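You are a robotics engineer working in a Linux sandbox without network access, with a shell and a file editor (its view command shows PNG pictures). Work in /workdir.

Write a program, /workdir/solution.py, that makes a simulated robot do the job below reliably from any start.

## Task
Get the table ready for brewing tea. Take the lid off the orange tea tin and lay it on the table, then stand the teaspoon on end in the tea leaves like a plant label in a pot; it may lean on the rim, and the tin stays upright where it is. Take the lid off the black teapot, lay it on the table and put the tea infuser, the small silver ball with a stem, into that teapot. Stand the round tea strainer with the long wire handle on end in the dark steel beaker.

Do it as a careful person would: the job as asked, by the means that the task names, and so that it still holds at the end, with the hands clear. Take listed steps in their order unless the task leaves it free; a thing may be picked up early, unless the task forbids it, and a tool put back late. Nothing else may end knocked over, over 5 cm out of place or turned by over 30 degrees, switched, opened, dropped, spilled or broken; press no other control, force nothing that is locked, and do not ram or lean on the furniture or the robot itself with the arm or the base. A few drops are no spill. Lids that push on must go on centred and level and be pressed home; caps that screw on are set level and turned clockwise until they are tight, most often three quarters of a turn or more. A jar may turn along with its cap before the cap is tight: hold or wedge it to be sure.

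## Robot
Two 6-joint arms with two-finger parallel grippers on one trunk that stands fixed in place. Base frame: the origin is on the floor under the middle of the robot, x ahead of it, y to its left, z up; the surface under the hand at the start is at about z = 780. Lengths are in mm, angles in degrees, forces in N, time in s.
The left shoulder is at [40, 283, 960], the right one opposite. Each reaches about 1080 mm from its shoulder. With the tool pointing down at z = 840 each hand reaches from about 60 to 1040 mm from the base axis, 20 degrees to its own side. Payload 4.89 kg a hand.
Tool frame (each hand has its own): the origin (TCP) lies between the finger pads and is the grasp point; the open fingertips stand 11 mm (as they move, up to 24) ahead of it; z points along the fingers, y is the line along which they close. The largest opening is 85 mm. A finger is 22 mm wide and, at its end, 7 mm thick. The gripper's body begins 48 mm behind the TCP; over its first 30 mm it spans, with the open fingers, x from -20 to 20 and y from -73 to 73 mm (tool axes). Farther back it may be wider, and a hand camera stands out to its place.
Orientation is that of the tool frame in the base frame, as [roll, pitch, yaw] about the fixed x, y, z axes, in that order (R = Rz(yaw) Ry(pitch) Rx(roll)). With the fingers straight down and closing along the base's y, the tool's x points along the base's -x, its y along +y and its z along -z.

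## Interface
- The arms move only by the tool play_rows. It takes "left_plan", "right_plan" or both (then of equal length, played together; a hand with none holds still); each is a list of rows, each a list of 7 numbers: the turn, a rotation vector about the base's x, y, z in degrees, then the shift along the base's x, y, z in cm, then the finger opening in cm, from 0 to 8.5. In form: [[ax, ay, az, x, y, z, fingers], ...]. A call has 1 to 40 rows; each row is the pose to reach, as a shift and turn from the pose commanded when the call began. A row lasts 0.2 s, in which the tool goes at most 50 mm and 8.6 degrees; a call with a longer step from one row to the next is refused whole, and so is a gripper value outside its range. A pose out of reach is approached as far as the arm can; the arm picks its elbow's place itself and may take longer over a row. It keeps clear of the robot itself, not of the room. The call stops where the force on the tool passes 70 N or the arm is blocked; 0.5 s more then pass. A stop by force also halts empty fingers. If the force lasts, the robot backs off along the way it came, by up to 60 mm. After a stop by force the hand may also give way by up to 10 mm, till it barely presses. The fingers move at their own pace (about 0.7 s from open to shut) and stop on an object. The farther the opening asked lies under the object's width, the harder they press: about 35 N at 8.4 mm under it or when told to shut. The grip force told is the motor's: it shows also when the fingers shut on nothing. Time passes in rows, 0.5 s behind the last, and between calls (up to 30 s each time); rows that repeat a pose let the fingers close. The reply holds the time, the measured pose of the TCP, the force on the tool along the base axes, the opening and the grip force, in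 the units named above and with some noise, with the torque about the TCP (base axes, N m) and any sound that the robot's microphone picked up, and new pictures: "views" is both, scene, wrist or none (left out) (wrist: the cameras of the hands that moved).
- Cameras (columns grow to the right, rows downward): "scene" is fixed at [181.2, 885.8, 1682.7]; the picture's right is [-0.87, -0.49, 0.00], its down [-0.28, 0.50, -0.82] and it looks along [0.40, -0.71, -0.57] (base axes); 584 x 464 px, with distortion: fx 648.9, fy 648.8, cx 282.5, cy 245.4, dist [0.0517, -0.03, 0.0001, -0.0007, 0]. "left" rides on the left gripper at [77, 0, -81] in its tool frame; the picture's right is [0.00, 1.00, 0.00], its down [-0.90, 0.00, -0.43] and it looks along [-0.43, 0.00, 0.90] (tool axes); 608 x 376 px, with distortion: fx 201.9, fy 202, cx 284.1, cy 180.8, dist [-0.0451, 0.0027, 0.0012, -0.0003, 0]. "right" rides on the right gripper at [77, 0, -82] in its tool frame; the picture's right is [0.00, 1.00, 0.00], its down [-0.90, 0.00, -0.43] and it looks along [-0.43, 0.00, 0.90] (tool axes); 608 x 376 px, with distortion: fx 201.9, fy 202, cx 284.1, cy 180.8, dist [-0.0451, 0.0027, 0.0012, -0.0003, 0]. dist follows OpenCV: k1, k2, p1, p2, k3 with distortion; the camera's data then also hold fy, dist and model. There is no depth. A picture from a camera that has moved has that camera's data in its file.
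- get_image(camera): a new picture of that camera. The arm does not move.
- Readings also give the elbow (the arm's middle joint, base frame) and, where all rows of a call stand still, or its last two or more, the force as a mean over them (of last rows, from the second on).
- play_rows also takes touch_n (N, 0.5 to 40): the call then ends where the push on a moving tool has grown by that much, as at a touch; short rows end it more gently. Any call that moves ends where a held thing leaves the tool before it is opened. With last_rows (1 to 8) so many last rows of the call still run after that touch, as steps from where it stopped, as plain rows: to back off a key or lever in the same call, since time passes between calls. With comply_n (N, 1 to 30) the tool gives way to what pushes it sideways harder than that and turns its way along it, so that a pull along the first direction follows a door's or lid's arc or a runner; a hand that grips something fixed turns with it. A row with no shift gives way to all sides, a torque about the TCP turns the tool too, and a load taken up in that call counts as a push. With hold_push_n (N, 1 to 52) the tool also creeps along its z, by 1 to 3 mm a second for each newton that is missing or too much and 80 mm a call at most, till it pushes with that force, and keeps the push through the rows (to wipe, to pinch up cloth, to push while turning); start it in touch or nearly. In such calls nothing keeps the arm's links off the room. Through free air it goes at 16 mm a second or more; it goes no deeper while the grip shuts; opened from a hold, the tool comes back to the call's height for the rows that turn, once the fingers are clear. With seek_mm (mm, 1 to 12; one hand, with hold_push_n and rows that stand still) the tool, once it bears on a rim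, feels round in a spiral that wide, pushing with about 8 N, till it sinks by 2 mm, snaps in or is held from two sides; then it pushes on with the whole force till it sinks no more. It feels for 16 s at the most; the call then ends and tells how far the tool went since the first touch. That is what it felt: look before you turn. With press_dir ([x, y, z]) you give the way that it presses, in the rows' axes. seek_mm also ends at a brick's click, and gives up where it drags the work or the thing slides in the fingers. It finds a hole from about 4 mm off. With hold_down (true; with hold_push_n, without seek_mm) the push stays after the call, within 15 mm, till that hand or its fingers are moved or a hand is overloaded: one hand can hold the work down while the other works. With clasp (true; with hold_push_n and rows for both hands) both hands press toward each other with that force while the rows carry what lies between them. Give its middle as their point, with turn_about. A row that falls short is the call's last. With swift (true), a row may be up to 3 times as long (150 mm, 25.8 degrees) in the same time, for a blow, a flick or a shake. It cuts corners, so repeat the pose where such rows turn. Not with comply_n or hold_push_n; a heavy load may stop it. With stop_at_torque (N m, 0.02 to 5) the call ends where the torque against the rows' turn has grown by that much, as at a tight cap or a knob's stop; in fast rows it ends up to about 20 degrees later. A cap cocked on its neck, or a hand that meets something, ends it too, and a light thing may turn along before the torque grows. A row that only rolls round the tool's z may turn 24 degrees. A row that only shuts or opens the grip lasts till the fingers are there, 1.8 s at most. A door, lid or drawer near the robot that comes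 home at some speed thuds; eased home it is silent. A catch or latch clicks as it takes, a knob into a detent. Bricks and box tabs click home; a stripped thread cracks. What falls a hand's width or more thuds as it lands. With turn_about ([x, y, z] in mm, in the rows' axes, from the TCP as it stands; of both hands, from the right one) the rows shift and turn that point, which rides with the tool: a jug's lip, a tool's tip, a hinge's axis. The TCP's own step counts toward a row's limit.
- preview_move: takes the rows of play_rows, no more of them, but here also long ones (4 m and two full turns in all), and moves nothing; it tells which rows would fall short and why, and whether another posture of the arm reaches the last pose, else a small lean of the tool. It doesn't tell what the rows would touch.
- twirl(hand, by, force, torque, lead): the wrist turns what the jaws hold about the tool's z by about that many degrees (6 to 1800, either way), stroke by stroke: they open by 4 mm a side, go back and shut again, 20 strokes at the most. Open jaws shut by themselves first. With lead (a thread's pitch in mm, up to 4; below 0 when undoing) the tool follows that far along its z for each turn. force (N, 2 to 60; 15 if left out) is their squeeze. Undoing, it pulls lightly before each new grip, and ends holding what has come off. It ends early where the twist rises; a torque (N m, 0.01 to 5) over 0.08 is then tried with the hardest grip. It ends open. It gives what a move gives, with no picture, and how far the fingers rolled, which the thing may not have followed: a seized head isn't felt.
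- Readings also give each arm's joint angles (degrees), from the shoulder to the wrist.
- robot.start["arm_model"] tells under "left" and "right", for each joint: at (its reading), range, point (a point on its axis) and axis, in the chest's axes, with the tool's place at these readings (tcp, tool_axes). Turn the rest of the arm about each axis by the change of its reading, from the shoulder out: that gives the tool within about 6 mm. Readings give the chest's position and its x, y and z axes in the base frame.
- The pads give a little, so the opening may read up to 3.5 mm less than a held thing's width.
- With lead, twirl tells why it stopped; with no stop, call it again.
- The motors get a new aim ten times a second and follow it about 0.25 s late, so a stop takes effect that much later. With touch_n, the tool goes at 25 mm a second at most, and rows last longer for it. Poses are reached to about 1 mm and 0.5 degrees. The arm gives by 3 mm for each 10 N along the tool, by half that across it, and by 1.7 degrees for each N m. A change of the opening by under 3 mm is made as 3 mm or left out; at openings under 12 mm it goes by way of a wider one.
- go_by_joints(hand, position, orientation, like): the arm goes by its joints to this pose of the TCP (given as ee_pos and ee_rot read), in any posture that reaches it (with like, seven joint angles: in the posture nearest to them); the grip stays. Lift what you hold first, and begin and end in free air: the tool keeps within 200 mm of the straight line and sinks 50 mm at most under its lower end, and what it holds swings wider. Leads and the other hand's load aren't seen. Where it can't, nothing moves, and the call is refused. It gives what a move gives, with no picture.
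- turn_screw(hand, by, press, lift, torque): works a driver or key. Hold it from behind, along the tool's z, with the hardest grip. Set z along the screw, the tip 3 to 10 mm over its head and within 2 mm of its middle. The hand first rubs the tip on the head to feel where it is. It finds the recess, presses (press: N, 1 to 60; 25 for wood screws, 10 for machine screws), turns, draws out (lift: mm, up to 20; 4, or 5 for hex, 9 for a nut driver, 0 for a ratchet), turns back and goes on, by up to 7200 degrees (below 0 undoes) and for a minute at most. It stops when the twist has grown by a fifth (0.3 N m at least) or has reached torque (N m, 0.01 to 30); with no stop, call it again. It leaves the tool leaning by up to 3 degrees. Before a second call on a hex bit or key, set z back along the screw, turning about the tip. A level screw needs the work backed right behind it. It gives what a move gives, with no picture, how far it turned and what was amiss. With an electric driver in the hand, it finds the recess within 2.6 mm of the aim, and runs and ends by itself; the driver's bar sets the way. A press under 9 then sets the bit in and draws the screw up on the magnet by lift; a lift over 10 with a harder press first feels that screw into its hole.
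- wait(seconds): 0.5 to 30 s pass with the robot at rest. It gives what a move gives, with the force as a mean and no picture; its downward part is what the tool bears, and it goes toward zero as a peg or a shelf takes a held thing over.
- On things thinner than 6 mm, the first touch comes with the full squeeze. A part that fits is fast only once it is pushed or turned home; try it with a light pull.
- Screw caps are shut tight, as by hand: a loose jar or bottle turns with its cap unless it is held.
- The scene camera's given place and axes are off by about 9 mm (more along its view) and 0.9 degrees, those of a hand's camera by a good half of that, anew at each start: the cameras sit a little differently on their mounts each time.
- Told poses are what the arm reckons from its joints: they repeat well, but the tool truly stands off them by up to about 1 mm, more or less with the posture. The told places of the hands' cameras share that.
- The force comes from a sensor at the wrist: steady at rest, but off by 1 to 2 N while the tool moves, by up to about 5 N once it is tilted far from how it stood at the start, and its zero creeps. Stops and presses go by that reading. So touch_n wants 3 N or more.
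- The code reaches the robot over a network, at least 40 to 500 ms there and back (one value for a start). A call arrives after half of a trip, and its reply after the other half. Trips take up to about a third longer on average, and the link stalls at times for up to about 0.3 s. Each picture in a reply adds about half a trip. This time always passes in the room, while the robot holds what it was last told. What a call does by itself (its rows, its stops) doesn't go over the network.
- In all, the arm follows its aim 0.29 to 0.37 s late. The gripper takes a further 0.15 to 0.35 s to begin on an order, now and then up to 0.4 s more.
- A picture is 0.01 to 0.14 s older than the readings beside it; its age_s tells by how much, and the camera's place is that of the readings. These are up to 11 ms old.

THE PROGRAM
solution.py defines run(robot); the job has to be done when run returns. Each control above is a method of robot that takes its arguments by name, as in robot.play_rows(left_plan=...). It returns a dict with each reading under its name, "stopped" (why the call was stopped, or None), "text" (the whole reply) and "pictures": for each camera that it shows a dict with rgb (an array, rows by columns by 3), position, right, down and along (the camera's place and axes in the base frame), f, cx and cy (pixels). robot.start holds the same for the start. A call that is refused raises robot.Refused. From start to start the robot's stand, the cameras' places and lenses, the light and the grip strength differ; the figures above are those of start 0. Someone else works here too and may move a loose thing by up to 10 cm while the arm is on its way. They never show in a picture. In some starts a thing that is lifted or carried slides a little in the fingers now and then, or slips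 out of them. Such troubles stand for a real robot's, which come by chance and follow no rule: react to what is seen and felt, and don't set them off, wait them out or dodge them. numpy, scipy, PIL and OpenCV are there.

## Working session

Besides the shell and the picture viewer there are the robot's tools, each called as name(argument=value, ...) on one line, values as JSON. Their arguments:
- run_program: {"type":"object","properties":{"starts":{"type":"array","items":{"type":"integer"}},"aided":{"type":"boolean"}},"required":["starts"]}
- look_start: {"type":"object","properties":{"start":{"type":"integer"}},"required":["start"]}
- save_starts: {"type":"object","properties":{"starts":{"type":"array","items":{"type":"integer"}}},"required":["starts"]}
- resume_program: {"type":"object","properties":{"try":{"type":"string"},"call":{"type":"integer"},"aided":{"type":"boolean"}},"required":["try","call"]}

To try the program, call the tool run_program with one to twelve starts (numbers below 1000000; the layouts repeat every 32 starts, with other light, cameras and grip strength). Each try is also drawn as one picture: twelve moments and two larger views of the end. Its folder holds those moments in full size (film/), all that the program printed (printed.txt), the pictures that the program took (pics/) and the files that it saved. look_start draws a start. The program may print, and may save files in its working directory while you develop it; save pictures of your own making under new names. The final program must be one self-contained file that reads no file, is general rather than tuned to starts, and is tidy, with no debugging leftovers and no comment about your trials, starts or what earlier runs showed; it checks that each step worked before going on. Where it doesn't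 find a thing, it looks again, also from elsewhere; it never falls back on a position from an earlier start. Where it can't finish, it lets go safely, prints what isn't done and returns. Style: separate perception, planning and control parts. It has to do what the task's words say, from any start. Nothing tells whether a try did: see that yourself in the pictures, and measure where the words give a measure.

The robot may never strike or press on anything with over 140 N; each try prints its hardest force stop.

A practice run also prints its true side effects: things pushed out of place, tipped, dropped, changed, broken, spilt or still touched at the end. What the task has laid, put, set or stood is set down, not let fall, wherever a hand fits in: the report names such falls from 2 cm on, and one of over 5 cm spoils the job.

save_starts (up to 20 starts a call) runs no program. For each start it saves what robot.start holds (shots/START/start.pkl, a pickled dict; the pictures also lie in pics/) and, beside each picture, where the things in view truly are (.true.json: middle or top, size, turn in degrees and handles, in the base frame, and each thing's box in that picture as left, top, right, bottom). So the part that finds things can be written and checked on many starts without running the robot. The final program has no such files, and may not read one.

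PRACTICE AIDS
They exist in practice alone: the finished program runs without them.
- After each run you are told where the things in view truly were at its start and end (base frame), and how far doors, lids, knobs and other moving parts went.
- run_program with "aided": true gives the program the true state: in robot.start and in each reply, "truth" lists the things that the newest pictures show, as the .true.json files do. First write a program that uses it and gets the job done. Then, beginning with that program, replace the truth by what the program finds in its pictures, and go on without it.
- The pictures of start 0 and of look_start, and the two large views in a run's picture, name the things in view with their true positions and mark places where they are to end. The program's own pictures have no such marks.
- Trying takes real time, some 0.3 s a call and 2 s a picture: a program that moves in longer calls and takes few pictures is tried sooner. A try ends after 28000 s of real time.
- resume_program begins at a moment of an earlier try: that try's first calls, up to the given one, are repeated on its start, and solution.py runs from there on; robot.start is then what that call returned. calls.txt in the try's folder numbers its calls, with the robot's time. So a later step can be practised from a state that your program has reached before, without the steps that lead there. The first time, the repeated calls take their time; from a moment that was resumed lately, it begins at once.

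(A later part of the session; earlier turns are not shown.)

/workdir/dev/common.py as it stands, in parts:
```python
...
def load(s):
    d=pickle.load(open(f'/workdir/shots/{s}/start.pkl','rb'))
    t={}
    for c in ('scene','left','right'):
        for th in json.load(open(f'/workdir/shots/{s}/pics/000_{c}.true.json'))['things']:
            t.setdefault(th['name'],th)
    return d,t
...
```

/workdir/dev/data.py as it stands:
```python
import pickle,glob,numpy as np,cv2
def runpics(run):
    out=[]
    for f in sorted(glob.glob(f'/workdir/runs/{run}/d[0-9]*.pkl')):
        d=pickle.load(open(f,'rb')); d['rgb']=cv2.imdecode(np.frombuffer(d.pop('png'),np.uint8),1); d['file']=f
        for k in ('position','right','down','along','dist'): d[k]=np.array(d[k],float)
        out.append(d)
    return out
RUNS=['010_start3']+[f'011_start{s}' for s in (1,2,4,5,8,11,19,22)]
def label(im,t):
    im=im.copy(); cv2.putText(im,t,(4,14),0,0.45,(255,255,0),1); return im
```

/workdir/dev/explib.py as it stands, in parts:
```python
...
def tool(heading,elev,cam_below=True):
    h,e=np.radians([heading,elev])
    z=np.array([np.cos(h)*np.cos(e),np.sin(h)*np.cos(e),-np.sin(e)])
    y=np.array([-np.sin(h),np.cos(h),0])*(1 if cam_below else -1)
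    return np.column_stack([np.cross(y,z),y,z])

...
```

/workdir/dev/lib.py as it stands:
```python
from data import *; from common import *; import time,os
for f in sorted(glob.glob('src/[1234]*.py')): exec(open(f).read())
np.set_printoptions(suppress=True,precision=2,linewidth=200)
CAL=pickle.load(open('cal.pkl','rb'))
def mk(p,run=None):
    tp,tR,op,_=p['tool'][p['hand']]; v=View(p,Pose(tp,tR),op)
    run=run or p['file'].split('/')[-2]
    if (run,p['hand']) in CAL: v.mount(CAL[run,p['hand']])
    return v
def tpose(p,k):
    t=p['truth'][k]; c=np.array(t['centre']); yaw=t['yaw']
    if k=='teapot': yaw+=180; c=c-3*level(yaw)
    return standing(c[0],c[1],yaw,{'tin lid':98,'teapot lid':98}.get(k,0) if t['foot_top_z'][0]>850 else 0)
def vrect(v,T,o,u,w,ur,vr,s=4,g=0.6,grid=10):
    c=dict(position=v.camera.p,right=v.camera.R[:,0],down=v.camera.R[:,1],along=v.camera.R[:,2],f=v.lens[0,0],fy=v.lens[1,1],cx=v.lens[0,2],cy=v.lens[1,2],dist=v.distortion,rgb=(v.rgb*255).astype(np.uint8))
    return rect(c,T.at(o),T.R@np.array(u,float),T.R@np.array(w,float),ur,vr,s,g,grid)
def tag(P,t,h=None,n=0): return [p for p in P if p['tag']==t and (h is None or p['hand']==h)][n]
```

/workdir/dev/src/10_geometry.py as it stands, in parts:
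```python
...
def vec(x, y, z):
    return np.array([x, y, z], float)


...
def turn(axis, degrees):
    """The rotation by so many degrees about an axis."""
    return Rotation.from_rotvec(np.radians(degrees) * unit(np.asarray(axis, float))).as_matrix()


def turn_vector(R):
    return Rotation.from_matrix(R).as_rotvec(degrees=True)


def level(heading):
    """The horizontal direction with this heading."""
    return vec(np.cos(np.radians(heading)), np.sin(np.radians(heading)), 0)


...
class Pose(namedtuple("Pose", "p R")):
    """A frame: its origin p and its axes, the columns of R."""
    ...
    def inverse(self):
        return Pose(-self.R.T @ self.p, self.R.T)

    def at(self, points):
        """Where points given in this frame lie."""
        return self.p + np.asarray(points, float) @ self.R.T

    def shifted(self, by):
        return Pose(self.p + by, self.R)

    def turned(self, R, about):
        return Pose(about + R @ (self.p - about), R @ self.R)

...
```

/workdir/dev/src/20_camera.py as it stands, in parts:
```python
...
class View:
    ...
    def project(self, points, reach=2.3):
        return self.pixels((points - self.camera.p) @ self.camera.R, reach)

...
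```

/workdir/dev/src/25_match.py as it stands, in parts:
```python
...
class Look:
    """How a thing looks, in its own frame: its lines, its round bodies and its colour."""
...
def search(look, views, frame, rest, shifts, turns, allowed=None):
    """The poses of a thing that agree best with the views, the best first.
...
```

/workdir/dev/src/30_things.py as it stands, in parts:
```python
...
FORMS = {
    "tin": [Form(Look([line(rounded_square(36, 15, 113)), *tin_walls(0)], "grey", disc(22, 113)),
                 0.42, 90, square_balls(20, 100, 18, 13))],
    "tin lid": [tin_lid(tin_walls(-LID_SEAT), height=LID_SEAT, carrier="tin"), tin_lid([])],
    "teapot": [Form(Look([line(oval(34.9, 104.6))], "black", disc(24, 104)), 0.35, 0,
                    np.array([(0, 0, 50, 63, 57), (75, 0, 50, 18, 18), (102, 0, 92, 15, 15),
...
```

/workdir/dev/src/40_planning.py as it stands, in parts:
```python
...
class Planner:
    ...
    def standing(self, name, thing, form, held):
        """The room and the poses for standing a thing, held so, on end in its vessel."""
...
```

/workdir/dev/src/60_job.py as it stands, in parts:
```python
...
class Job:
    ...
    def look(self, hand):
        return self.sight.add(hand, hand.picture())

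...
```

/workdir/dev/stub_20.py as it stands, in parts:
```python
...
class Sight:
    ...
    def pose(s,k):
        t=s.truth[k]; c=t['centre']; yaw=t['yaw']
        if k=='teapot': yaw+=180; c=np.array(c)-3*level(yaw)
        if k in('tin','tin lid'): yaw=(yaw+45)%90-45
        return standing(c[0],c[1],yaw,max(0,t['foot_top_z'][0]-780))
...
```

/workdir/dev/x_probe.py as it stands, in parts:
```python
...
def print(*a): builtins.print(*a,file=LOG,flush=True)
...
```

```bash
cd /workdir/dev && cat > t_in.py <<'E'
from lib import *
import sys
CENTRE = {'spoon': (-47, 0, 7), 'strainer': (-45.5, 0, 24), 'infuser': (0, 0, 55)}
def tplace(t,k):
    c=np.array(t['centre']); yaw=t['yaw']
    if k=='spoon': c=c+47*level(yaw)
    if k=='strainer': c=c+45.5*level(yaw)
    return standing(c[0],c[1],yaw)
def cases():
    for r in sorted({k[0] for k in CAL}):
        if r.startswith('012'): continue
        P=runpics(r); at={}
        for p in P:
            tp,tR,op,_=p['tool'][p['hand']]; tool=Pose(tp,tR)
            if r<'013':
                if p['tag'].startswith('at ') and p['tag'][3:] in CENTRE: k=p['tag'][3:]; at[k]=(0,tool.inverse()@tplace(p['truth'][k],k))
                k={'lifted spoon':'spoon','over tin':'spoon','lifted infuser':'infuser','over teapot':'infuser','lifted strainer':'strainer','over beaker':'strainer'}.get(p['tag'])
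            else:
                if p['tag'].endswith('grip'):
                    for k in CENTRE:
                        if k in p['places']: i,a,b=p['places'][k]; at[k]=(i,tool.inverse()@Pose(a,b))
                k=p['holding'] if p['holding'] in CENTRE and op<70 and p['tag'].endswith('enter') else None
            if k and k in at: yield r,p,k,*at[k]
if __name__=='__main__':
    C=[]
    for r,p,k,i,held in cases():
        C.append((r,p,k,i,held))
    pickle.dump([(r,p,k,i,tuple(h)) for r,p,k,i,h in C],open('held.pkl','wb'))
    from collections import Counter
    print(Counter((k,p['tag']) for r,p,k,i,h in C))
E
python t_in.py; grep -c INHAND ../runs/015*/log.txt; grep INHAND ../runs/015*/log.txt | cut -c1-120 | head -60
```

```text
Counter({('infuser', 'stand/enter'): 62, ('strainer', 'stand/enter'): 14, ('spoon', 'lifted spoon'): 8, ('spoon', 'over tin'): 8, ('infuser', 'lifted infuser'): 8, ('infuser', 'over teapot'): 8, ('strainer', 'lifted strainer'): 8, ('strainer', 'over beaker'): 8, ('spoon', 'stand/enter'): 7})
../runs/015_start18/log.txt:6
../runs/015_start20/log.txt:6
../runs/015_start21/log.txt:6
../runs/015_start23/log.txt:4
../runs/015_start24/log.txt:18
../runs/015_start25/log.txt:9
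../runs/015_start18/log.txt:   INHAND spoon [-2.7  1.3  1.9] tilt 95
../runs/015_start18/log.txt:   INHAND spoon [-2.   1.6  1.6] tilt 95
../runs/015_start18/log.txt:   INHAND infuser [-0.3  0.3  0.3] tilt 0
../runs/015_start18/log.txt:   INHAND infuser [-0.1  0.9  0.2] tilt 0
../runs/015_start18/log.txt:   INHAND strainer [ 1.5 -0.7 -1.2] tilt 73
../runs/015_start18/log.txt:   INHAND strainer [ 1.1  0.2 -1.7] tilt 73
../runs/015_start20/log.txt:   INHAND spoon [2.1 0.1 0.6] tilt 91
../runs/015_start20/log.txt:   INHAND spoon [2.1 1.1 0.7] tilt 63
../runs/015_start20/log.txt:   INHAND spoon [1.8 0.4 1.2] tilt 33
../runs/015_start20/log.txt:   INHAND spoon [1.7 1.6 0.9] tilt 48
../runs/015_start20/log.txt:   INHAND spoon [-2.4  0.4 -0. ] tilt 36
../runs/015_start20/log.txt:   INHAND spoon [-8.   0.8 -1.4] tilt 38
../runs/015_start21/log.txt:   INHAND spoon [ 0.2  1.6 -1.2] tilt 91
../runs/015_start21/log.txt:   INHAND spoon [-3.7  2.  -3. ] tilt 92
../runs/015_start21/log.txt:   INHAND infuser [ 0.2  0.5 -0. ] tilt 0
../runs/015_start21/log.txt:   INHAND infuser [ 0.4  0.4 -0. ] tilt 0
../runs/015_start21/log.txt:   INHAND strainer [-27.5   0.8  23.9] tilt 101
../runs/015_start21/log.txt:   INHAND strainer [-28.3   0.7  23.6] tilt 101
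../runs/015_start23/log.txt:   INHAND infuser [ 0.6 -0.3 -0.6] tilt 1
../runs/015_start23/log.txt:   INHAND infuser [ 0.1 -0.3  0.2] tilt 1
../runs/015_start23/log.txt:   INHAND strainer [ 2.9  0.9 -1.4] tilt 75
../runs/015_start23/log.txt:   INHAND strainer [ 2.1  0.  -1.4] tilt 75
../runs/015_start24/log.txt:   INHAND spoon [0.5 0.3 0.5] tilt 91
../runs/015_start24/log.txt:   INHAND spoon [ 1.6 -0.  -0. ] tilt 33
../runs/015_start24/log.txt:   INHAND spoon [0.6 0.4 0. ] tilt 63
../runs/015_start24/log.txt:   INHAND spoon [1.4 0.2 1.1] tilt 34
../runs/015_start24/log.txt:   INHAND spoon [0.5 0.1 0.2] tilt 33
../runs/015_start24/log.txt:   INHAND spoon [ 0.4 -0.1  0.1] tilt 48
../runs/015_start24/log.txt:   INHAND spoon [ 1.4 -0.3  0.1] tilt 34
../runs/015_start24/log.txt:   INHAND spoon [0.8 0.  0. ] tilt 48
../runs/015_start24/log.txt:   INHAND spoon [ 0.6 -0.3  0.9] tilt 34
../runs/015_start24/log.txt:   INHAND spoon [ 1.4 -0.8  0.7] tilt 34
../runs/015_start24/log.txt:   INHAND spoon [ 0.4 -0.3  0.6] tilt 33
../runs/015_start24/log.txt:   INHAND spoon [0.7 0.2 0.9] tilt 64
../runs/015_start24/log.txt:   INHAND spoon [ 0.7 -0.4  1.1] tilt 34
../runs/015_start24/log.txt:   INHAND spoon [ 1.  -0.   1.1] tilt 34
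../runs/015_start24/log.txt:   INHAND infuser [-1.2 -0.4 -0.2] tilt 0
../runs/015_start24/log.txt:   INHAND infuser [-1.1 -1.  -0.2] tilt 1
../runs/015_start24/log.txt:   INHAND strainer [-0.8 -2.   0.7] tilt 76
../runs/015_start24/log.txt:   INHAND strainer [-1.5 -1.3  0.8] tilt 76
../runs/015_start25/log.txt:   INHAND spoon [1.6 0.1 0.6] tilt 92
../runs/015_start25/log.txt:   INHAND spoon [-8.7  0.2  3.4] tilt 67
../runs/015_start25/log.txt:   INHAND spoon [-8.5  0.2  3.3] tilt 68
../runs/015_start25/log.txt:   INHAND spoon [-16.2   0.2   2.5] tilt 42
../runs/015_start25/log.txt:   INHAND spoon [-15.   -0.2   3.4] tilt 57
../runs/015_start25/log.txt:   INHAND infuser [ 1.7  0.  -1.5] tilt 0
../runs/015_start25/log.txt:   INHAND infuser [ 1.5  0.7 -1.9] tilt 0
../runs/015_start25/log.txt:   INHAND strainer [-0.3  0.   0.3] tilt 76
../runs/015_start25/log.txt:   INHAND strainer [ 0.1 -0.3  0.2] tilt 76
```

```bash
cd /workdir/dev && cat > t_in2.py <<'E'
from t_in import *
C=pickle.load(open('held.pkl','rb')); seen={}
for r,p,k,i,held in C:
    held=Pose(*held); f=FORMS[k][i]
    if p['tag'].startswith('lifted'): continue
    seen[r,k]=seen.get((r,k),0)+1
    if seen[r,k]>2: continue
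    v=mk(p,r); t0=time.time()
    head=Pose(held.at(f.head),np.eye(3))
    L=Look([f.look.lines],f.look.colour,f.look.spots,weight=0)
    ms=search(L,[v],v.tool@head,head.inverse()@held,(16,0,16),(0,30,0))
    m=ms[0]; new=v.tool.inverse()@m.pose; nom=v.tool@held
    t=p['truth'][k]; c=CENTRE[k] if i==0 else None
    f0=search(L,[v],v.tool@head,head.inverse()@held,(2,2,2),(2,3,0))[0].fit
    tl=lambda P: np.degrees(np.arccos(P.R[2,2]))
    print(f"{r:12s} {p['file'][-8:-4]} {k:8s} nomfit {f0:.2f} best {m.fit:.2f} rot {turn_vector(new.R@held.R.T)[1]:+5.1f} head {(new.at(f.head)-held.at(f.head)).round(0)} dfoot {(m.pose.at(f.foot)-nom.at(f.foot)).round(0)} | cerr nom {(nom.at(c)-t['centre']).round(0)} new {(m.pose.at(c)-t['centre']).round(0)} tilt true {t['tilt']} nom {tl(nom):.0f} new {tl(m.pose):.0f} {time.time()-t0:.1f}s")
E
python t_in2.py | sort -k3,3 -s
```

```text
010_start3   d038 infuser  nomfit 0.66 best 0.65 rot  +0.3 head [-1. -0.  1.] dfoot [ 1. -0. -1.] | cerr nom [ 0. -0.  0.] new [ 1. -0. -1.] tilt true 0 nom nan new 0 0.2s
011_start1   d038 infuser  nomfit 0.69 best 0.67 rot  -3.3 head [-2.  0.  9.] dfoot [ 7.  0. -9.] | cerr nom [ 1. -0. -2.] new [  5.  -0. -10.] tilt true 0 nom nan new 3 0.2s
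011_start11  d038 infuser  nomfit 0.67 best 0.67 rot  -7.0 head [7. 0. 3.] dfoot [ 5. -0. -2.] | cerr nom [-0.  0. -0.] new [-2.  0. -2.] tilt true 0 nom 0 new 7 0.2s
011_start19  d038 infuser  nomfit 0.65 best 0.64 rot  +0.3 head [-2.  0.  4.] dfoot [ 2.  0. -4.] | cerr nom [1. 0. 1.] new [ 3.  0. -3.] tilt true 0 nom nan new 0 0.2s
011_start2   d038 infuser  nomfit 0.68 best 0.65 rot  +1.1 head [-4.  0.  4.] dfoot [ 2.  0. -3.] | cerr nom [-0. -0. -1.] new [ 2. -0. -5.] tilt true 0 nom 0 new 1 0.2s
011_start22  d038 infuser  nomfit 0.68 best 0.68 rot  +0.3 head [-1.  0.  4.] dfoot [ 1.  0. -4.] | cerr nom [0. 1. 1.] new [ 1.  1. -3.] tilt true 0 nom 0 new 0 0.2s
011_start4   d038 infuser  nomfit 0.63 best 0.60 rot  -7.0 head [ 6. -0.  6.] dfoot [ 6. -0. -5.] | cerr nom [ 0. -0. -1.] new [ 0. -0. -6.] tilt true 0 nom nan new 7 0.1s
011_start5   d040 infuser  nomfit 0.63 best 0.62 rot  +0.8 head [-3. -0.  5.] dfoot [ 2. -0. -5.] | cerr nom [-0. -0.  1.] new [ 2. -0. -5.] tilt true 1 nom nan new 1 0.1s
014_start18  d044 infuser  nomfit 0.76 best 0.76 rot  +0.0 head [-1.  0.  2.] dfoot [ 1.  0. -3.] | cerr nom [-0. -1.  1.] new [ 1. -0. -2.] tilt true 0 nom 0 new 0 0.2s
014_start18  d047 infuser  nomfit 0.76 best 0.73 rot  -0.0 head [-0. -0.  1.] dfoot [ 0.  0. -1.] | cerr nom [ 1. -1. -0.] new [ 1. -1. -1.] tilt true 1 nom 1 new 1 0.2s
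014_start21  d048 infuser  nomfit 0.75 best 0.74 rot  +0.8 head [-2.  0.  4.] dfoot [ 1.  0. -4.] | cerr nom [ 1.  0. -0.] new [ 2.  1. -4.] tilt true 0 nom 0 new 1 0.2s
014_start21  d051 infuser  nomfit 0.76 best 0.76 rot  +0.8 head [-3.  0.  5.] dfoot [ 1.  0. -5.] | cerr nom [ 1.  0. -0.] new [ 3.  1. -5.] tilt true 0 nom 0 new 1 0.2s
014_start23  d047 infuser  nomfit 0.70 best 0.69 rot  -0.0 head [-3.  0.  4.] dfoot [ 3.  1. -5.] | cerr nom [ 0. -0. -1.] new [ 3.  1. -6.] tilt true 1 nom 0 new 0 0.2s
014_start23  d050 infuser  nomfit 0.69 best 0.60 rot -15.3 head [13. -0.  9.] dfoot [12.  5. -6.] | cerr nom [-0.  0. -1.] new [-1. -0. -8.] tilt true 1 nom 0 new 15 0.2s
015_start18  d034 infuser  nomfit 0.72 best 0.69 rot  +0.5 head [-2. -0.  3.] dfoot [ 1.  0. -3.] | cerr nom [-0. -0.  0.] new [ 1.  0. -3.] tilt true 0 nom 0 new 1 0.2s
015_start18  d035 infuser  nomfit 0.76 best 0.73 rot  +0.0 head [-0.  0.  2.] dfoot [ 0.  0. -2.] | cerr nom [ 0. -1.  0.] new [ 1. -1. -1.] tilt true 0 nom 0 new 0 0.2s
015_start21  d036 infuser  nomfit 0.71 best 0.70 rot  +0.3 head [-2. -0.  3.] dfoot [ 1.  0. -3.] | cerr nom [ 0. -0. -0.] new [ 2.  0. -3.] tilt true 0 nom 0 new 0 0.2s
015_start21  d037 infuser  nomfit 0.76 best 0.76 rot  +0.3 head [-1. -0.  3.] dfoot [ 1.  0. -3.] | cerr nom [ 1. -0. -0.] new [ 1.  0. -3.] tilt true 0 nom 0 new 0 0.3s
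015_start23  d054 infuser  nomfit 0.70 best 0.69 rot  +0.5 head [-2. -0.  3.] dfoot [ 1.  0. -3.] | cerr nom [ 1.  0. -1.] new [ 2.  1. -4.] tilt true 1 nom 1 new 1 0.2s
015_start23  d055 infuser  nomfit 0.74 best 0.72 rot  +0.3 head [-2. -0.  4.] dfoot [ 1.  1. -4.] | cerr nom [0. 0. 0.] new [ 2.  1. -4.] tilt true 1 nom 0 new 0 0.2s
015_start24  d058 infuser  nomfit 0.66 best 0.65 rot  +1.1 head [-3.  0.  5.] dfoot [ 1.  0. -5.] | cerr nom [-0. -1. -0.] new [ 2.  0. -5.] tilt true 0 nom 0 new 1 0.2s
015_start24  d059 infuser  nomfit 0.72 best 0.70 rot  +0.5 head [-1. -0.  2.] dfoot [-0. -0. -1.] | cerr nom [-1.  0. -0.] new [-0.  0. -2.] tilt true 1 nom 0 new 1 0.2s
015_start25  d066 infuser  nomfit 0.71 best 0.69 rot  +0.5 head [-2. -0.  2.] dfoot [ 1.  0. -2.] | cerr nom [ 2.  1. -1.] new [ 3.  1. -4.] tilt true 0 nom 0 new 1 0.3s
015_start25  d067 infuser  nomfit 0.74 best 0.73 rot  +0.3 head [-2.  0.  1.] dfoot [ 1.  0. -1.] | cerr nom [ 2. -0. -2.] new [ 3.  0. -3.] tilt true 0 nom 0 new 0 0.2s
010_start3   d022 spoon    nomfit 0.58 best 0.60 rot  -1.8 head [-4. -0. 13.] dfoot [15. -5. -4.] | cerr nom [-1.  0. -0.] new [13. -4. -5.] tilt true 92 nom 92 new 94 0.2s
011_start1   d022 spoon    nomfit 0.60 best 0.56 rot  +5.3 head [-5.  0. 15.] dfoot [ 5. -2. -4.] | cerr nom [-0.  1. -1.] new [11. -4. -5.] tilt true 92 nom 92 new 87 0.1s
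011_start11  d022 spoon    nomfit 0.62 best 0.58 rot  +5.5 head [-5.  0.  7.] dfoot [-1.  1.  0.] | cerr nom [-1.  0. -1.] new [ 3. -1. -1.] tilt true 92 nom 92 new 86 0.2s
011_start19  d022 spoon    nomfit 0.61 best 0.62 rot  -5.3 head [ 1. -0.  1.] dfoot [10. -3. -1.] | cerr nom [-0.  0.  1.] new [ 3. -1.  0.] tilt true 91 nom 91 new 97 0.1s
011_start2   d022 spoon    nomfit 0.60 best 0.46 rot  +8.3 head [-6. -0. 16.] dfoot [ 1. -1. -2.] | cerr nom [ 0. -0.  1.] new [12. -4. -2.] tilt true 92 nom 92 new 83 0.2s
011_start22  d022 spoon    nomfit 0.65 best 0.59 rot  +5.8 head [-6. -0. 16.] dfoot [ 6. -2. -3.] | cerr nom [-0. -1. -1.] new [12. -6. -4.] tilt true 92 nom 92 new 86 0.2s
011_start4   d022 spoon    nomfit 0.58 best 0.60 rot  +7.2 head [-6.  0. 15.] dfoot [ 3. -1. -3.] | cerr nom [-0.  0. -0.] new [10. -4. -3.] tilt true 92 nom 92 new 85 0.2s
011_start5   d024 spoon    nomfit 0.60 best 0.46 rot  +0.5 head [-5. -0. 16.] dfoot [14. -5. -5.] | cerr nom [-2. -0.  0.] new [13. -5. -5.] tilt true 93 nom 92 new 91 0.1s
015_start18  d024 spoon    nomfit 0.53 best 0.33 rot  +7.7 head [-9.  0. 14.] dfoot [ 2. -1.  1.] | cerr nom [-4.  1. -2.] new [ 7. -3. -1.] tilt true 95 nom 92 new 84 0.2s
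015_start18  d025 spoon    nomfit 0.55 best 0.36 rot  +3.7 head [-6. -0. 16.] dfoot [ 9. -3. -3.] | cerr nom [-3. -0. -2.] new [11. -5. -5.] tilt true 95 nom 92 new 88 0.2s
015_start20  d034 spoon    nomfit 0.57 best 0.54 rot  +4.8 head [-4. -0. 16.] dfoot [ 6. -2. -5.] | cerr nom [ 0. -0.  2.] new [12. -4. -3.] tilt true 91 nom 92 new 87 0.2s
015_start21  d026 spoon    nomfit 0.62 best 0.54 rot  +3.9 head [-6. -0. 16.] dfoot [ 9. -3. -3.] | cerr nom [ 0. -1.  0.] new [14. -6. -3.] tilt true 91 nom 92 new 88 0.1s
015_start21  d027 spoon    nomfit 0.59 best 0.49 rot  +5.0 head [-9. -0. 15.] dfoot [ 8. -3. -0.] | cerr nom [-0. -1. -4.] new [13. -6. -4.] tilt true 92 nom 92 new 87 0.2s
015_start24  d024 spoon    nomfit 0.60 best 0.38 rot  +5.9 head [-5.  0. 15.] dfoot [ 4. -1. -3.] | cerr nom [-1. -1. -1.] new [10. -5. -4.] tilt true 91 nom 92 new 86 0.2s
015_start25  d025 spoon    nomfit 0.63 best 0.62 rot  +4.5 head [-2.  0. 15.] dfoot [ 6. -2. -4.] | cerr nom [0. 1. 1.] new [11. -3. -3.] tilt true 92 nom 92 new 87 0.3s
010_start3   d046 strainer nomfit 0.72 best 0.70 rot  -2.9 head [-5.  0.  5.] dfoot [15. -2.  1.] | cerr nom [-1.  0.  0.] new [ 9. -1.  0.] tilt true 76 nom 76 new 79 0.3s
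011_start1   d046 strainer nomfit 0.76 best 0.72 rot  -6.5 head [1. 0. 2.] dfoot [17. -3. -1.] | cerr nom [-1.  0.  1.] new [ 5. -1. -1.] tilt true 76 nom 76 new 83 0.4s
011_start11  d047 strainer nomfit 0.67 best 0.53 rot  -5.1 head [-1. -0.  5.] dfoot [17. -3. -2.] | cerr nom [-1.  2.  1.] new [ 8. -0. -2.] tilt true 76 nom 77 new 82 0.2s
011_start19  d046 strainer nomfit 0.74 best 0.73 rot  -6.0 head [1. 0. 1.] dfoot [15. -3. -0.] | cerr nom [-1.  1.  0.] new [ 4. -0. -0.] tilt true 76 nom 76 new 82 0.2s
011_start2   d046 strainer nomfit 0.76 best 0.75 rot  +0.9 head [-1. -0.  1.] dfoot [-1.  0.  0.] | cerr nom [0. 1. 1.] new [0. 1. 1.] tilt true 76 nom 76 new 75 0.2s
011_start22  d046 strainer nomfit 0.73 best 0.73 rot  +1.5 head [-2.  0.  2.] dfoot [-1.  0. -0.] | cerr nom [-1.  0.  1.] new [ 0. -0.  1.] tilt true 76 nom 76 new 74 0.3s
011_start4   d046 strainer nomfit 0.67 best 0.68 rot -13.4 head [ 5. -0. -0.] dfoot [30. -6.  1.] | cerr nom [-1.  1. -0.] new [ 7. -1. -2.] tilt true 76 nom 76 new 89 0.2s
011_start5   d048 strainer nomfit 0.69 best 0.62 rot  -3.5 head [-4. -0.  6.] dfoot [16. -3. -1.] | cerr nom [-2. -1.  2.] new [ 8. -2.  1.] tilt true 76 nom 76 new 80 0.2s
014_start21  d123 strainer nomfit 0.70 best 0.65 rot -24.2 head [8. 0. 0.] dfoot [53. -9.  7.] | cerr nom [-1. -0.  1.] new [14. -3. -0.] tilt true 76 nom 76 new 100 0.3s
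014_start21  d124 strainer nomfit 0.70 best 0.69 rot -19.8 head [ 5.  0. -1.] dfoot [44. -8.  6.] | cerr nom [-1. -1.  1.] new [12. -3.  1.] tilt true 76 nom 76 new 96 0.3s
014_start23  d125 strainer nomfit 0.71 best 0.66 rot  -1.7 head [2. 0. 1.] dfoot [ 3. -1. -2.] | cerr nom [ 7. -1.  1.] new [ 8. -1. -1.] tilt true 74 nom 76 new 78 0.2s
014_start23  d126 strainer nomfit 0.69 best 0.65 rot  +3.5 head [-0. -0.  1.] dfoot [-8.  1. -0.] | cerr nom [ 7. -1.  0.] new [ 4. -1. -1.] tilt true 74 nom 76 new 73 0.2s
015_start18  d040 strainer nomfit 0.72 best 0.70 rot  +2.5 head [-0.  0.  1.] dfoot [-5.  1. -1.] | cerr nom [2. 1. 0.] new [ 0.  1. -0.] tilt true 73 nom 76 new 73 0.3s
015_start18  d041 strainer nomfit 0.72 best 0.69 rot  +4.8 head [-5.  0.  4.] dfoot [-6.  1.  1.] | cerr nom [ 2. -0. -0.] new [ 4. -1.  1.] tilt true 73 nom 76 new 71 0.3s
015_start21  d042 strainer nomfit 0.15 best 0.78 rot -25.2 head [-10.  -0.  16.] dfoot [ 80. -14.   9.] | cerr nom [-36.   6.  -1.] new [ 4. -1. -0.] tilt true 101 nom 76 new 101 0.4s
015_start21  d043 strainer nomfit 0.13 best 0.76 rot -25.8 head [-9. -0. 15.] dfoot [ 80. -14.  10.] | cerr nom [-36.   6.  -2.] new [ 3. -1. -1.] tilt true 101 nom 76 new 102 0.3s
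015_start23  d066 strainer nomfit 0.62 best 0.66 rot  +6.0 head [-7.  0.  9.] dfoot [-4.  1. -1.] | cerr nom [ 3. -1.  1.] new [ 8. -2. -1.] tilt true 75 nom 76 new 70 0.5s
015_start23  d067 strainer nomfit 0.62 best 0.64 rot  +3.5 head [-3. -0.  3.] dfoot [-5.  1.  0.] | cerr nom [ 2. -0.  1.] new [ 3. -0.  1.] tilt true 75 nom 76 new 72 0.4s
015_start24  d065 strainer nomfit 0.59 best 0.61 rot  +6.6 head [-9. -0.  9.] dfoot [-3. -3.  4.] | cerr nom [-1. -1. -1.] new [3. 4. 3.] tilt true 76 nom 76 new 70 0.2s
015_start24  d066 strainer nomfit 0.63 best 0.61 rot  +7.4 head [-10.  -0.   8.] dfoot [-5. -5.  5.] | cerr nom [-1. -2. -2.] new [2. 2. 3.] tilt true 76 nom 76 new 69 0.2s
015_start25  d072 strainer nomfit 0.67 best 0.64 rot  +1.8 head [-6. -0.  3.] dfoot [ 2. -0.  2.] | cerr nom [-1.  0.  0.] new [ 4. -0.  2.] tilt true 76 nom 76 new 74 0.2s
015_start25  d073 strainer nomfit 0.66 best 0.65 rot  -0.6 head [-5. -0.  3.] dfoot [ 7. -1.  1.] | cerr nom [-0.  1.  0.] new [ 6. -0.  2.] tilt true 76 nom 76 new 77 0.2s/workdir/dev/t_in2.py:15: RuntimeWarning: invalid value encountered in arccos
  tl=lambda P: np.degrees(np.arccos(P.R[2,2]))
```

```bash
cd /workdir/dev && cat > t_in3.py <<'E'
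from t_in import *
import itertools
C=pickle.load(open('held.pkl','rb')); seen={}; rng=np.random.default_rng(0)
def est(L,v,f,held,pen,slack=1.5,sh=12,ro=28):
    head=held.at(f.head); n=np.linalg.norm(f.head-f.foot)
    g=np.array(list(itertools.product(np.arange(-sh,sh+.1,1.5),np.arange(-sh,sh+.1,1.5),np.arange(-ro,ro+.1,1.0))))
    R=Rotation.from_rotvec(g[:,2:]*[0,1,0],degrees=True).as_matrix()
    p=head+np.column_stack([g[:,0],0*g[:,0],g[:,1]])+R@(held.p-head); R=R@held.R
    P=v.tool.at(p); RR=v.tool.R@R
    fit=np.concatenate([L.fit([v],P[i:i+4000],RR[i:i+4000],slack) for i in range(0,len(P),4000)])
    out=[]
    for a in pen:
        s=fit-a*np.sqrt((g[:,0]**2+g[:,1]**2)/36+g[:,2]**2/64); i=s.argmax(); out.append((fit[i],Pose(p[i],R[i])))
    return out
PEN=(0.01,0.02,0.04,0.07); res={}
for r,p,k,i,held in C:
    held=Pose(*held); f=FORMS[k][i]
    if p['tag'].startswith('lifted') or (k=='strainer' and r in('015_start21','014_start23')): continue
    seen[r,k]=seen.get((r,k),0)+1
    if seen[r,k]>1: continue
    v=mk(p,r); L=Look([f.look.lines],f.look.colour,f.look.spots,weight=0)
    for case,(dx,dz,th) in enumerate(((0,0,0),(6,0,0),(0,-6,0),(0,0,9),(0,0,-9),(-5,5,20),(4,-4,-15))):
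        h=held.turned(turn((0,1,0),th),held.at(f.head)).shifted(vec(dx,0,dz))
        row=[np.linalg.norm((v.tool.at(h.at(f.foot))-v.tool.at(held.at(f.foot)))[:2])]
        for fit,q in est(L,v,f,h,PEN): row.append(np.linalg.norm((v.tool.at(q.at(f.foot))-v.tool.at(held.at(f.foot)))[:2]))
        res.setdefault((k,case,(dx,dz,th)),[]).append(row+[fit])
for k in sorted(res): a=np.array(res[k]); print(k,'mean',a.mean(0).round(1),'max',a.max(0).round(1),'minfit',a[:,-1].min().round(2))
E
time python t_in3.py
```

```text
('infuser', 0, (0, 0, 0)) mean [0.  1.5 0.7 0.3 0.2 0.6] max [0.  7.  1.8 1.8 1.8 0.7] minfit 0.58
('infuser', 1, (6, 0, 0)) mean [6.  1.7 1.5 1.3 1.8 0.6] max [6.  7.  7.  4.3 4.3 0.7] minfit 0.57
('infuser', 2, (0, -6, 0)) mean [0.  1.2 0.9 0.2 0.8 0.6] max [0.  3.  1.8 1.8 1.5 0.7] minfit 0.55
('infuser', 3, (0, 0, 9)) mean [15.8  1.4  1.3  1.   0.7  0.6] max [15.8  3.   3.   3.   1.5  0.7] minfit 0.59
('infuser', 4, (0, 0, -9)) mean [15.8  1.9  1.9  1.6  1.5  0.6] max [15.8  7.   7.   5.5  5.5  0.7] minfit 0.58
('infuser', 5, (-5, 5, 20)) mean [29.5  1.8  1.6  1.6  1.8  0.6] max [29.6  7.3  3.5  3.5  3.5  0.7] minfit 0.6
('infuser', 6, (4, -4, -15)) mean [22.2  1.4  2.5  2.9  3.3  0.6] max [22.2  6.   6.8  7.1  7.1  0.7] minfit 0.57
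('spoon', 0, (0, 0, 0)) mean [0.  8.8 5.9 3.3 2.4 0.5] max [ 0.  23.8 14.8 11.7 11.7  0.6] minfit 0.3
('spoon', 1, (6, 0, 0)) mean [ 3.2 10.5  8.8  6.3  6.2  0.5] max [ 3.3 23.8 23.8 13.3 13.3  0.6] minfit 0.28
('spoon', 2, (0, -6, 0)) mean [5.1 6.7 5.8 5.  3.7 0.4] max [ 5.4 14.8 12.1 12.1 12.1  0.6] minfit 0.29
('spoon', 3, (0, 0, 9)) mean [16.6  7.9  5.6  4.1  2.8  0.5] max [16.6 15.7 15.7 14.8 16.   0.6] minfit 0.3
('spoon', 4, (0, 0, -9)) mean [16.6 10.5 12.  11.4 12.6  0.5] max [16.6 23.8 23.8 17.4 17.4  0.6] minfit 0.29
('spoon', 5, (-5, 5, 20)) mean [29.4  5.6  4.1  4.1  4.9  0.5] max [29.6 15.1 10.6 18.  23.   0.6] minfit 0.25
('spoon', 6, (4, -4, -15)) mean [21.9 10.4 12.1 14.3 16.9  0.4] max [22.1 24.5 20.2 20.2 26.8  0.5] minfit 0.25
('strainer', 0, (0, 0, 0)) mean [0.  8.9 7.7 6.7 4.7 0.6] max [ 0.  18.2 18.2 18.2 18.6  0.7] minfit 0.5
('strainer', 1, (6, 0, 0)) mean [ 4.2 13.5 13.3 14.1 11.8  0.6] max [ 4.4 33.  33.  20.4 18.6  0.7] minfit 0.5
('strainer', 2, (0, -6, 0)) mean [ 4.3 13.  12.1  9.7  6.6  0.6] max [ 5.1 35.5 33.  18.6 16.5  0.7] minfit 0.37
('strainer', 3, (0, 0, 9)) mean [23.   8.   7.   4.4  5.1  0.6] max [23.  18.2 18.2 27.2 26.8  0.7] minfit 0.47
('strainer', 4, (0, 0, -9)) mean [23.  14.9 16.3 19.8 20.4  0.6] max [23.  33.  33.  30.5 29.2  0.7] minfit 0.49
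('strainer', 5, (-5, 5, 20)) mean [43.3 10.5  7.7  5.9 25.6  0.6] max [43.5 28.9 35.  37.4 42.5  0.7] minfit 0.47
('strainer', 6, (4, -4, -15)) mean [32.4 23.5 24.8 29.2 33.1  0.6] max [32.6 44.8 44.8 42.5 37.8  0.7] minfit 0.45
real	1m6.100s
user	1m52.765s
sys	0m2.807s
```

```bash
cd /workdir/dev && cat > t_in4.py <<'E'
from t_in import *
C=pickle.load(open('held.pkl','rb')); ims=[]
want=[('011_start4','strainer'),('014_start21','strainer'),('015_start21','strainer'),('015_start24','strainer'),('015_start18','spoon'),('015_start24','spoon')]
for w in want:
    r,p,k,i,held=[c for c in C if (c[0],c[2])==w and not c[1]['tag'].startswith('lifted')][0]
    held=Pose(*held); f=FORMS[k][i]; v=mk(p,r); S=3
    im=cv2.resize((255*v.rgb**0.7).astype(np.uint8)[:,184:384],None,fx=S,fy=S,interpolation=cv2.INTER_CUBIC)
    u,x=v.project((v.tool@held).at(f.look.lines[:,:3]))
    for a,b in zip(u,x): cv2.circle(im,(int((a-184+.5)*S),int((b+.5)*S)),1,(0,255,0),-1)
    ims.append(label(im[:900,130:470],r))
cv2.imwrite('z.png',np.hstack(ims)[...,::-1])
E
python t_in4.py
```

```text
(no output)
```

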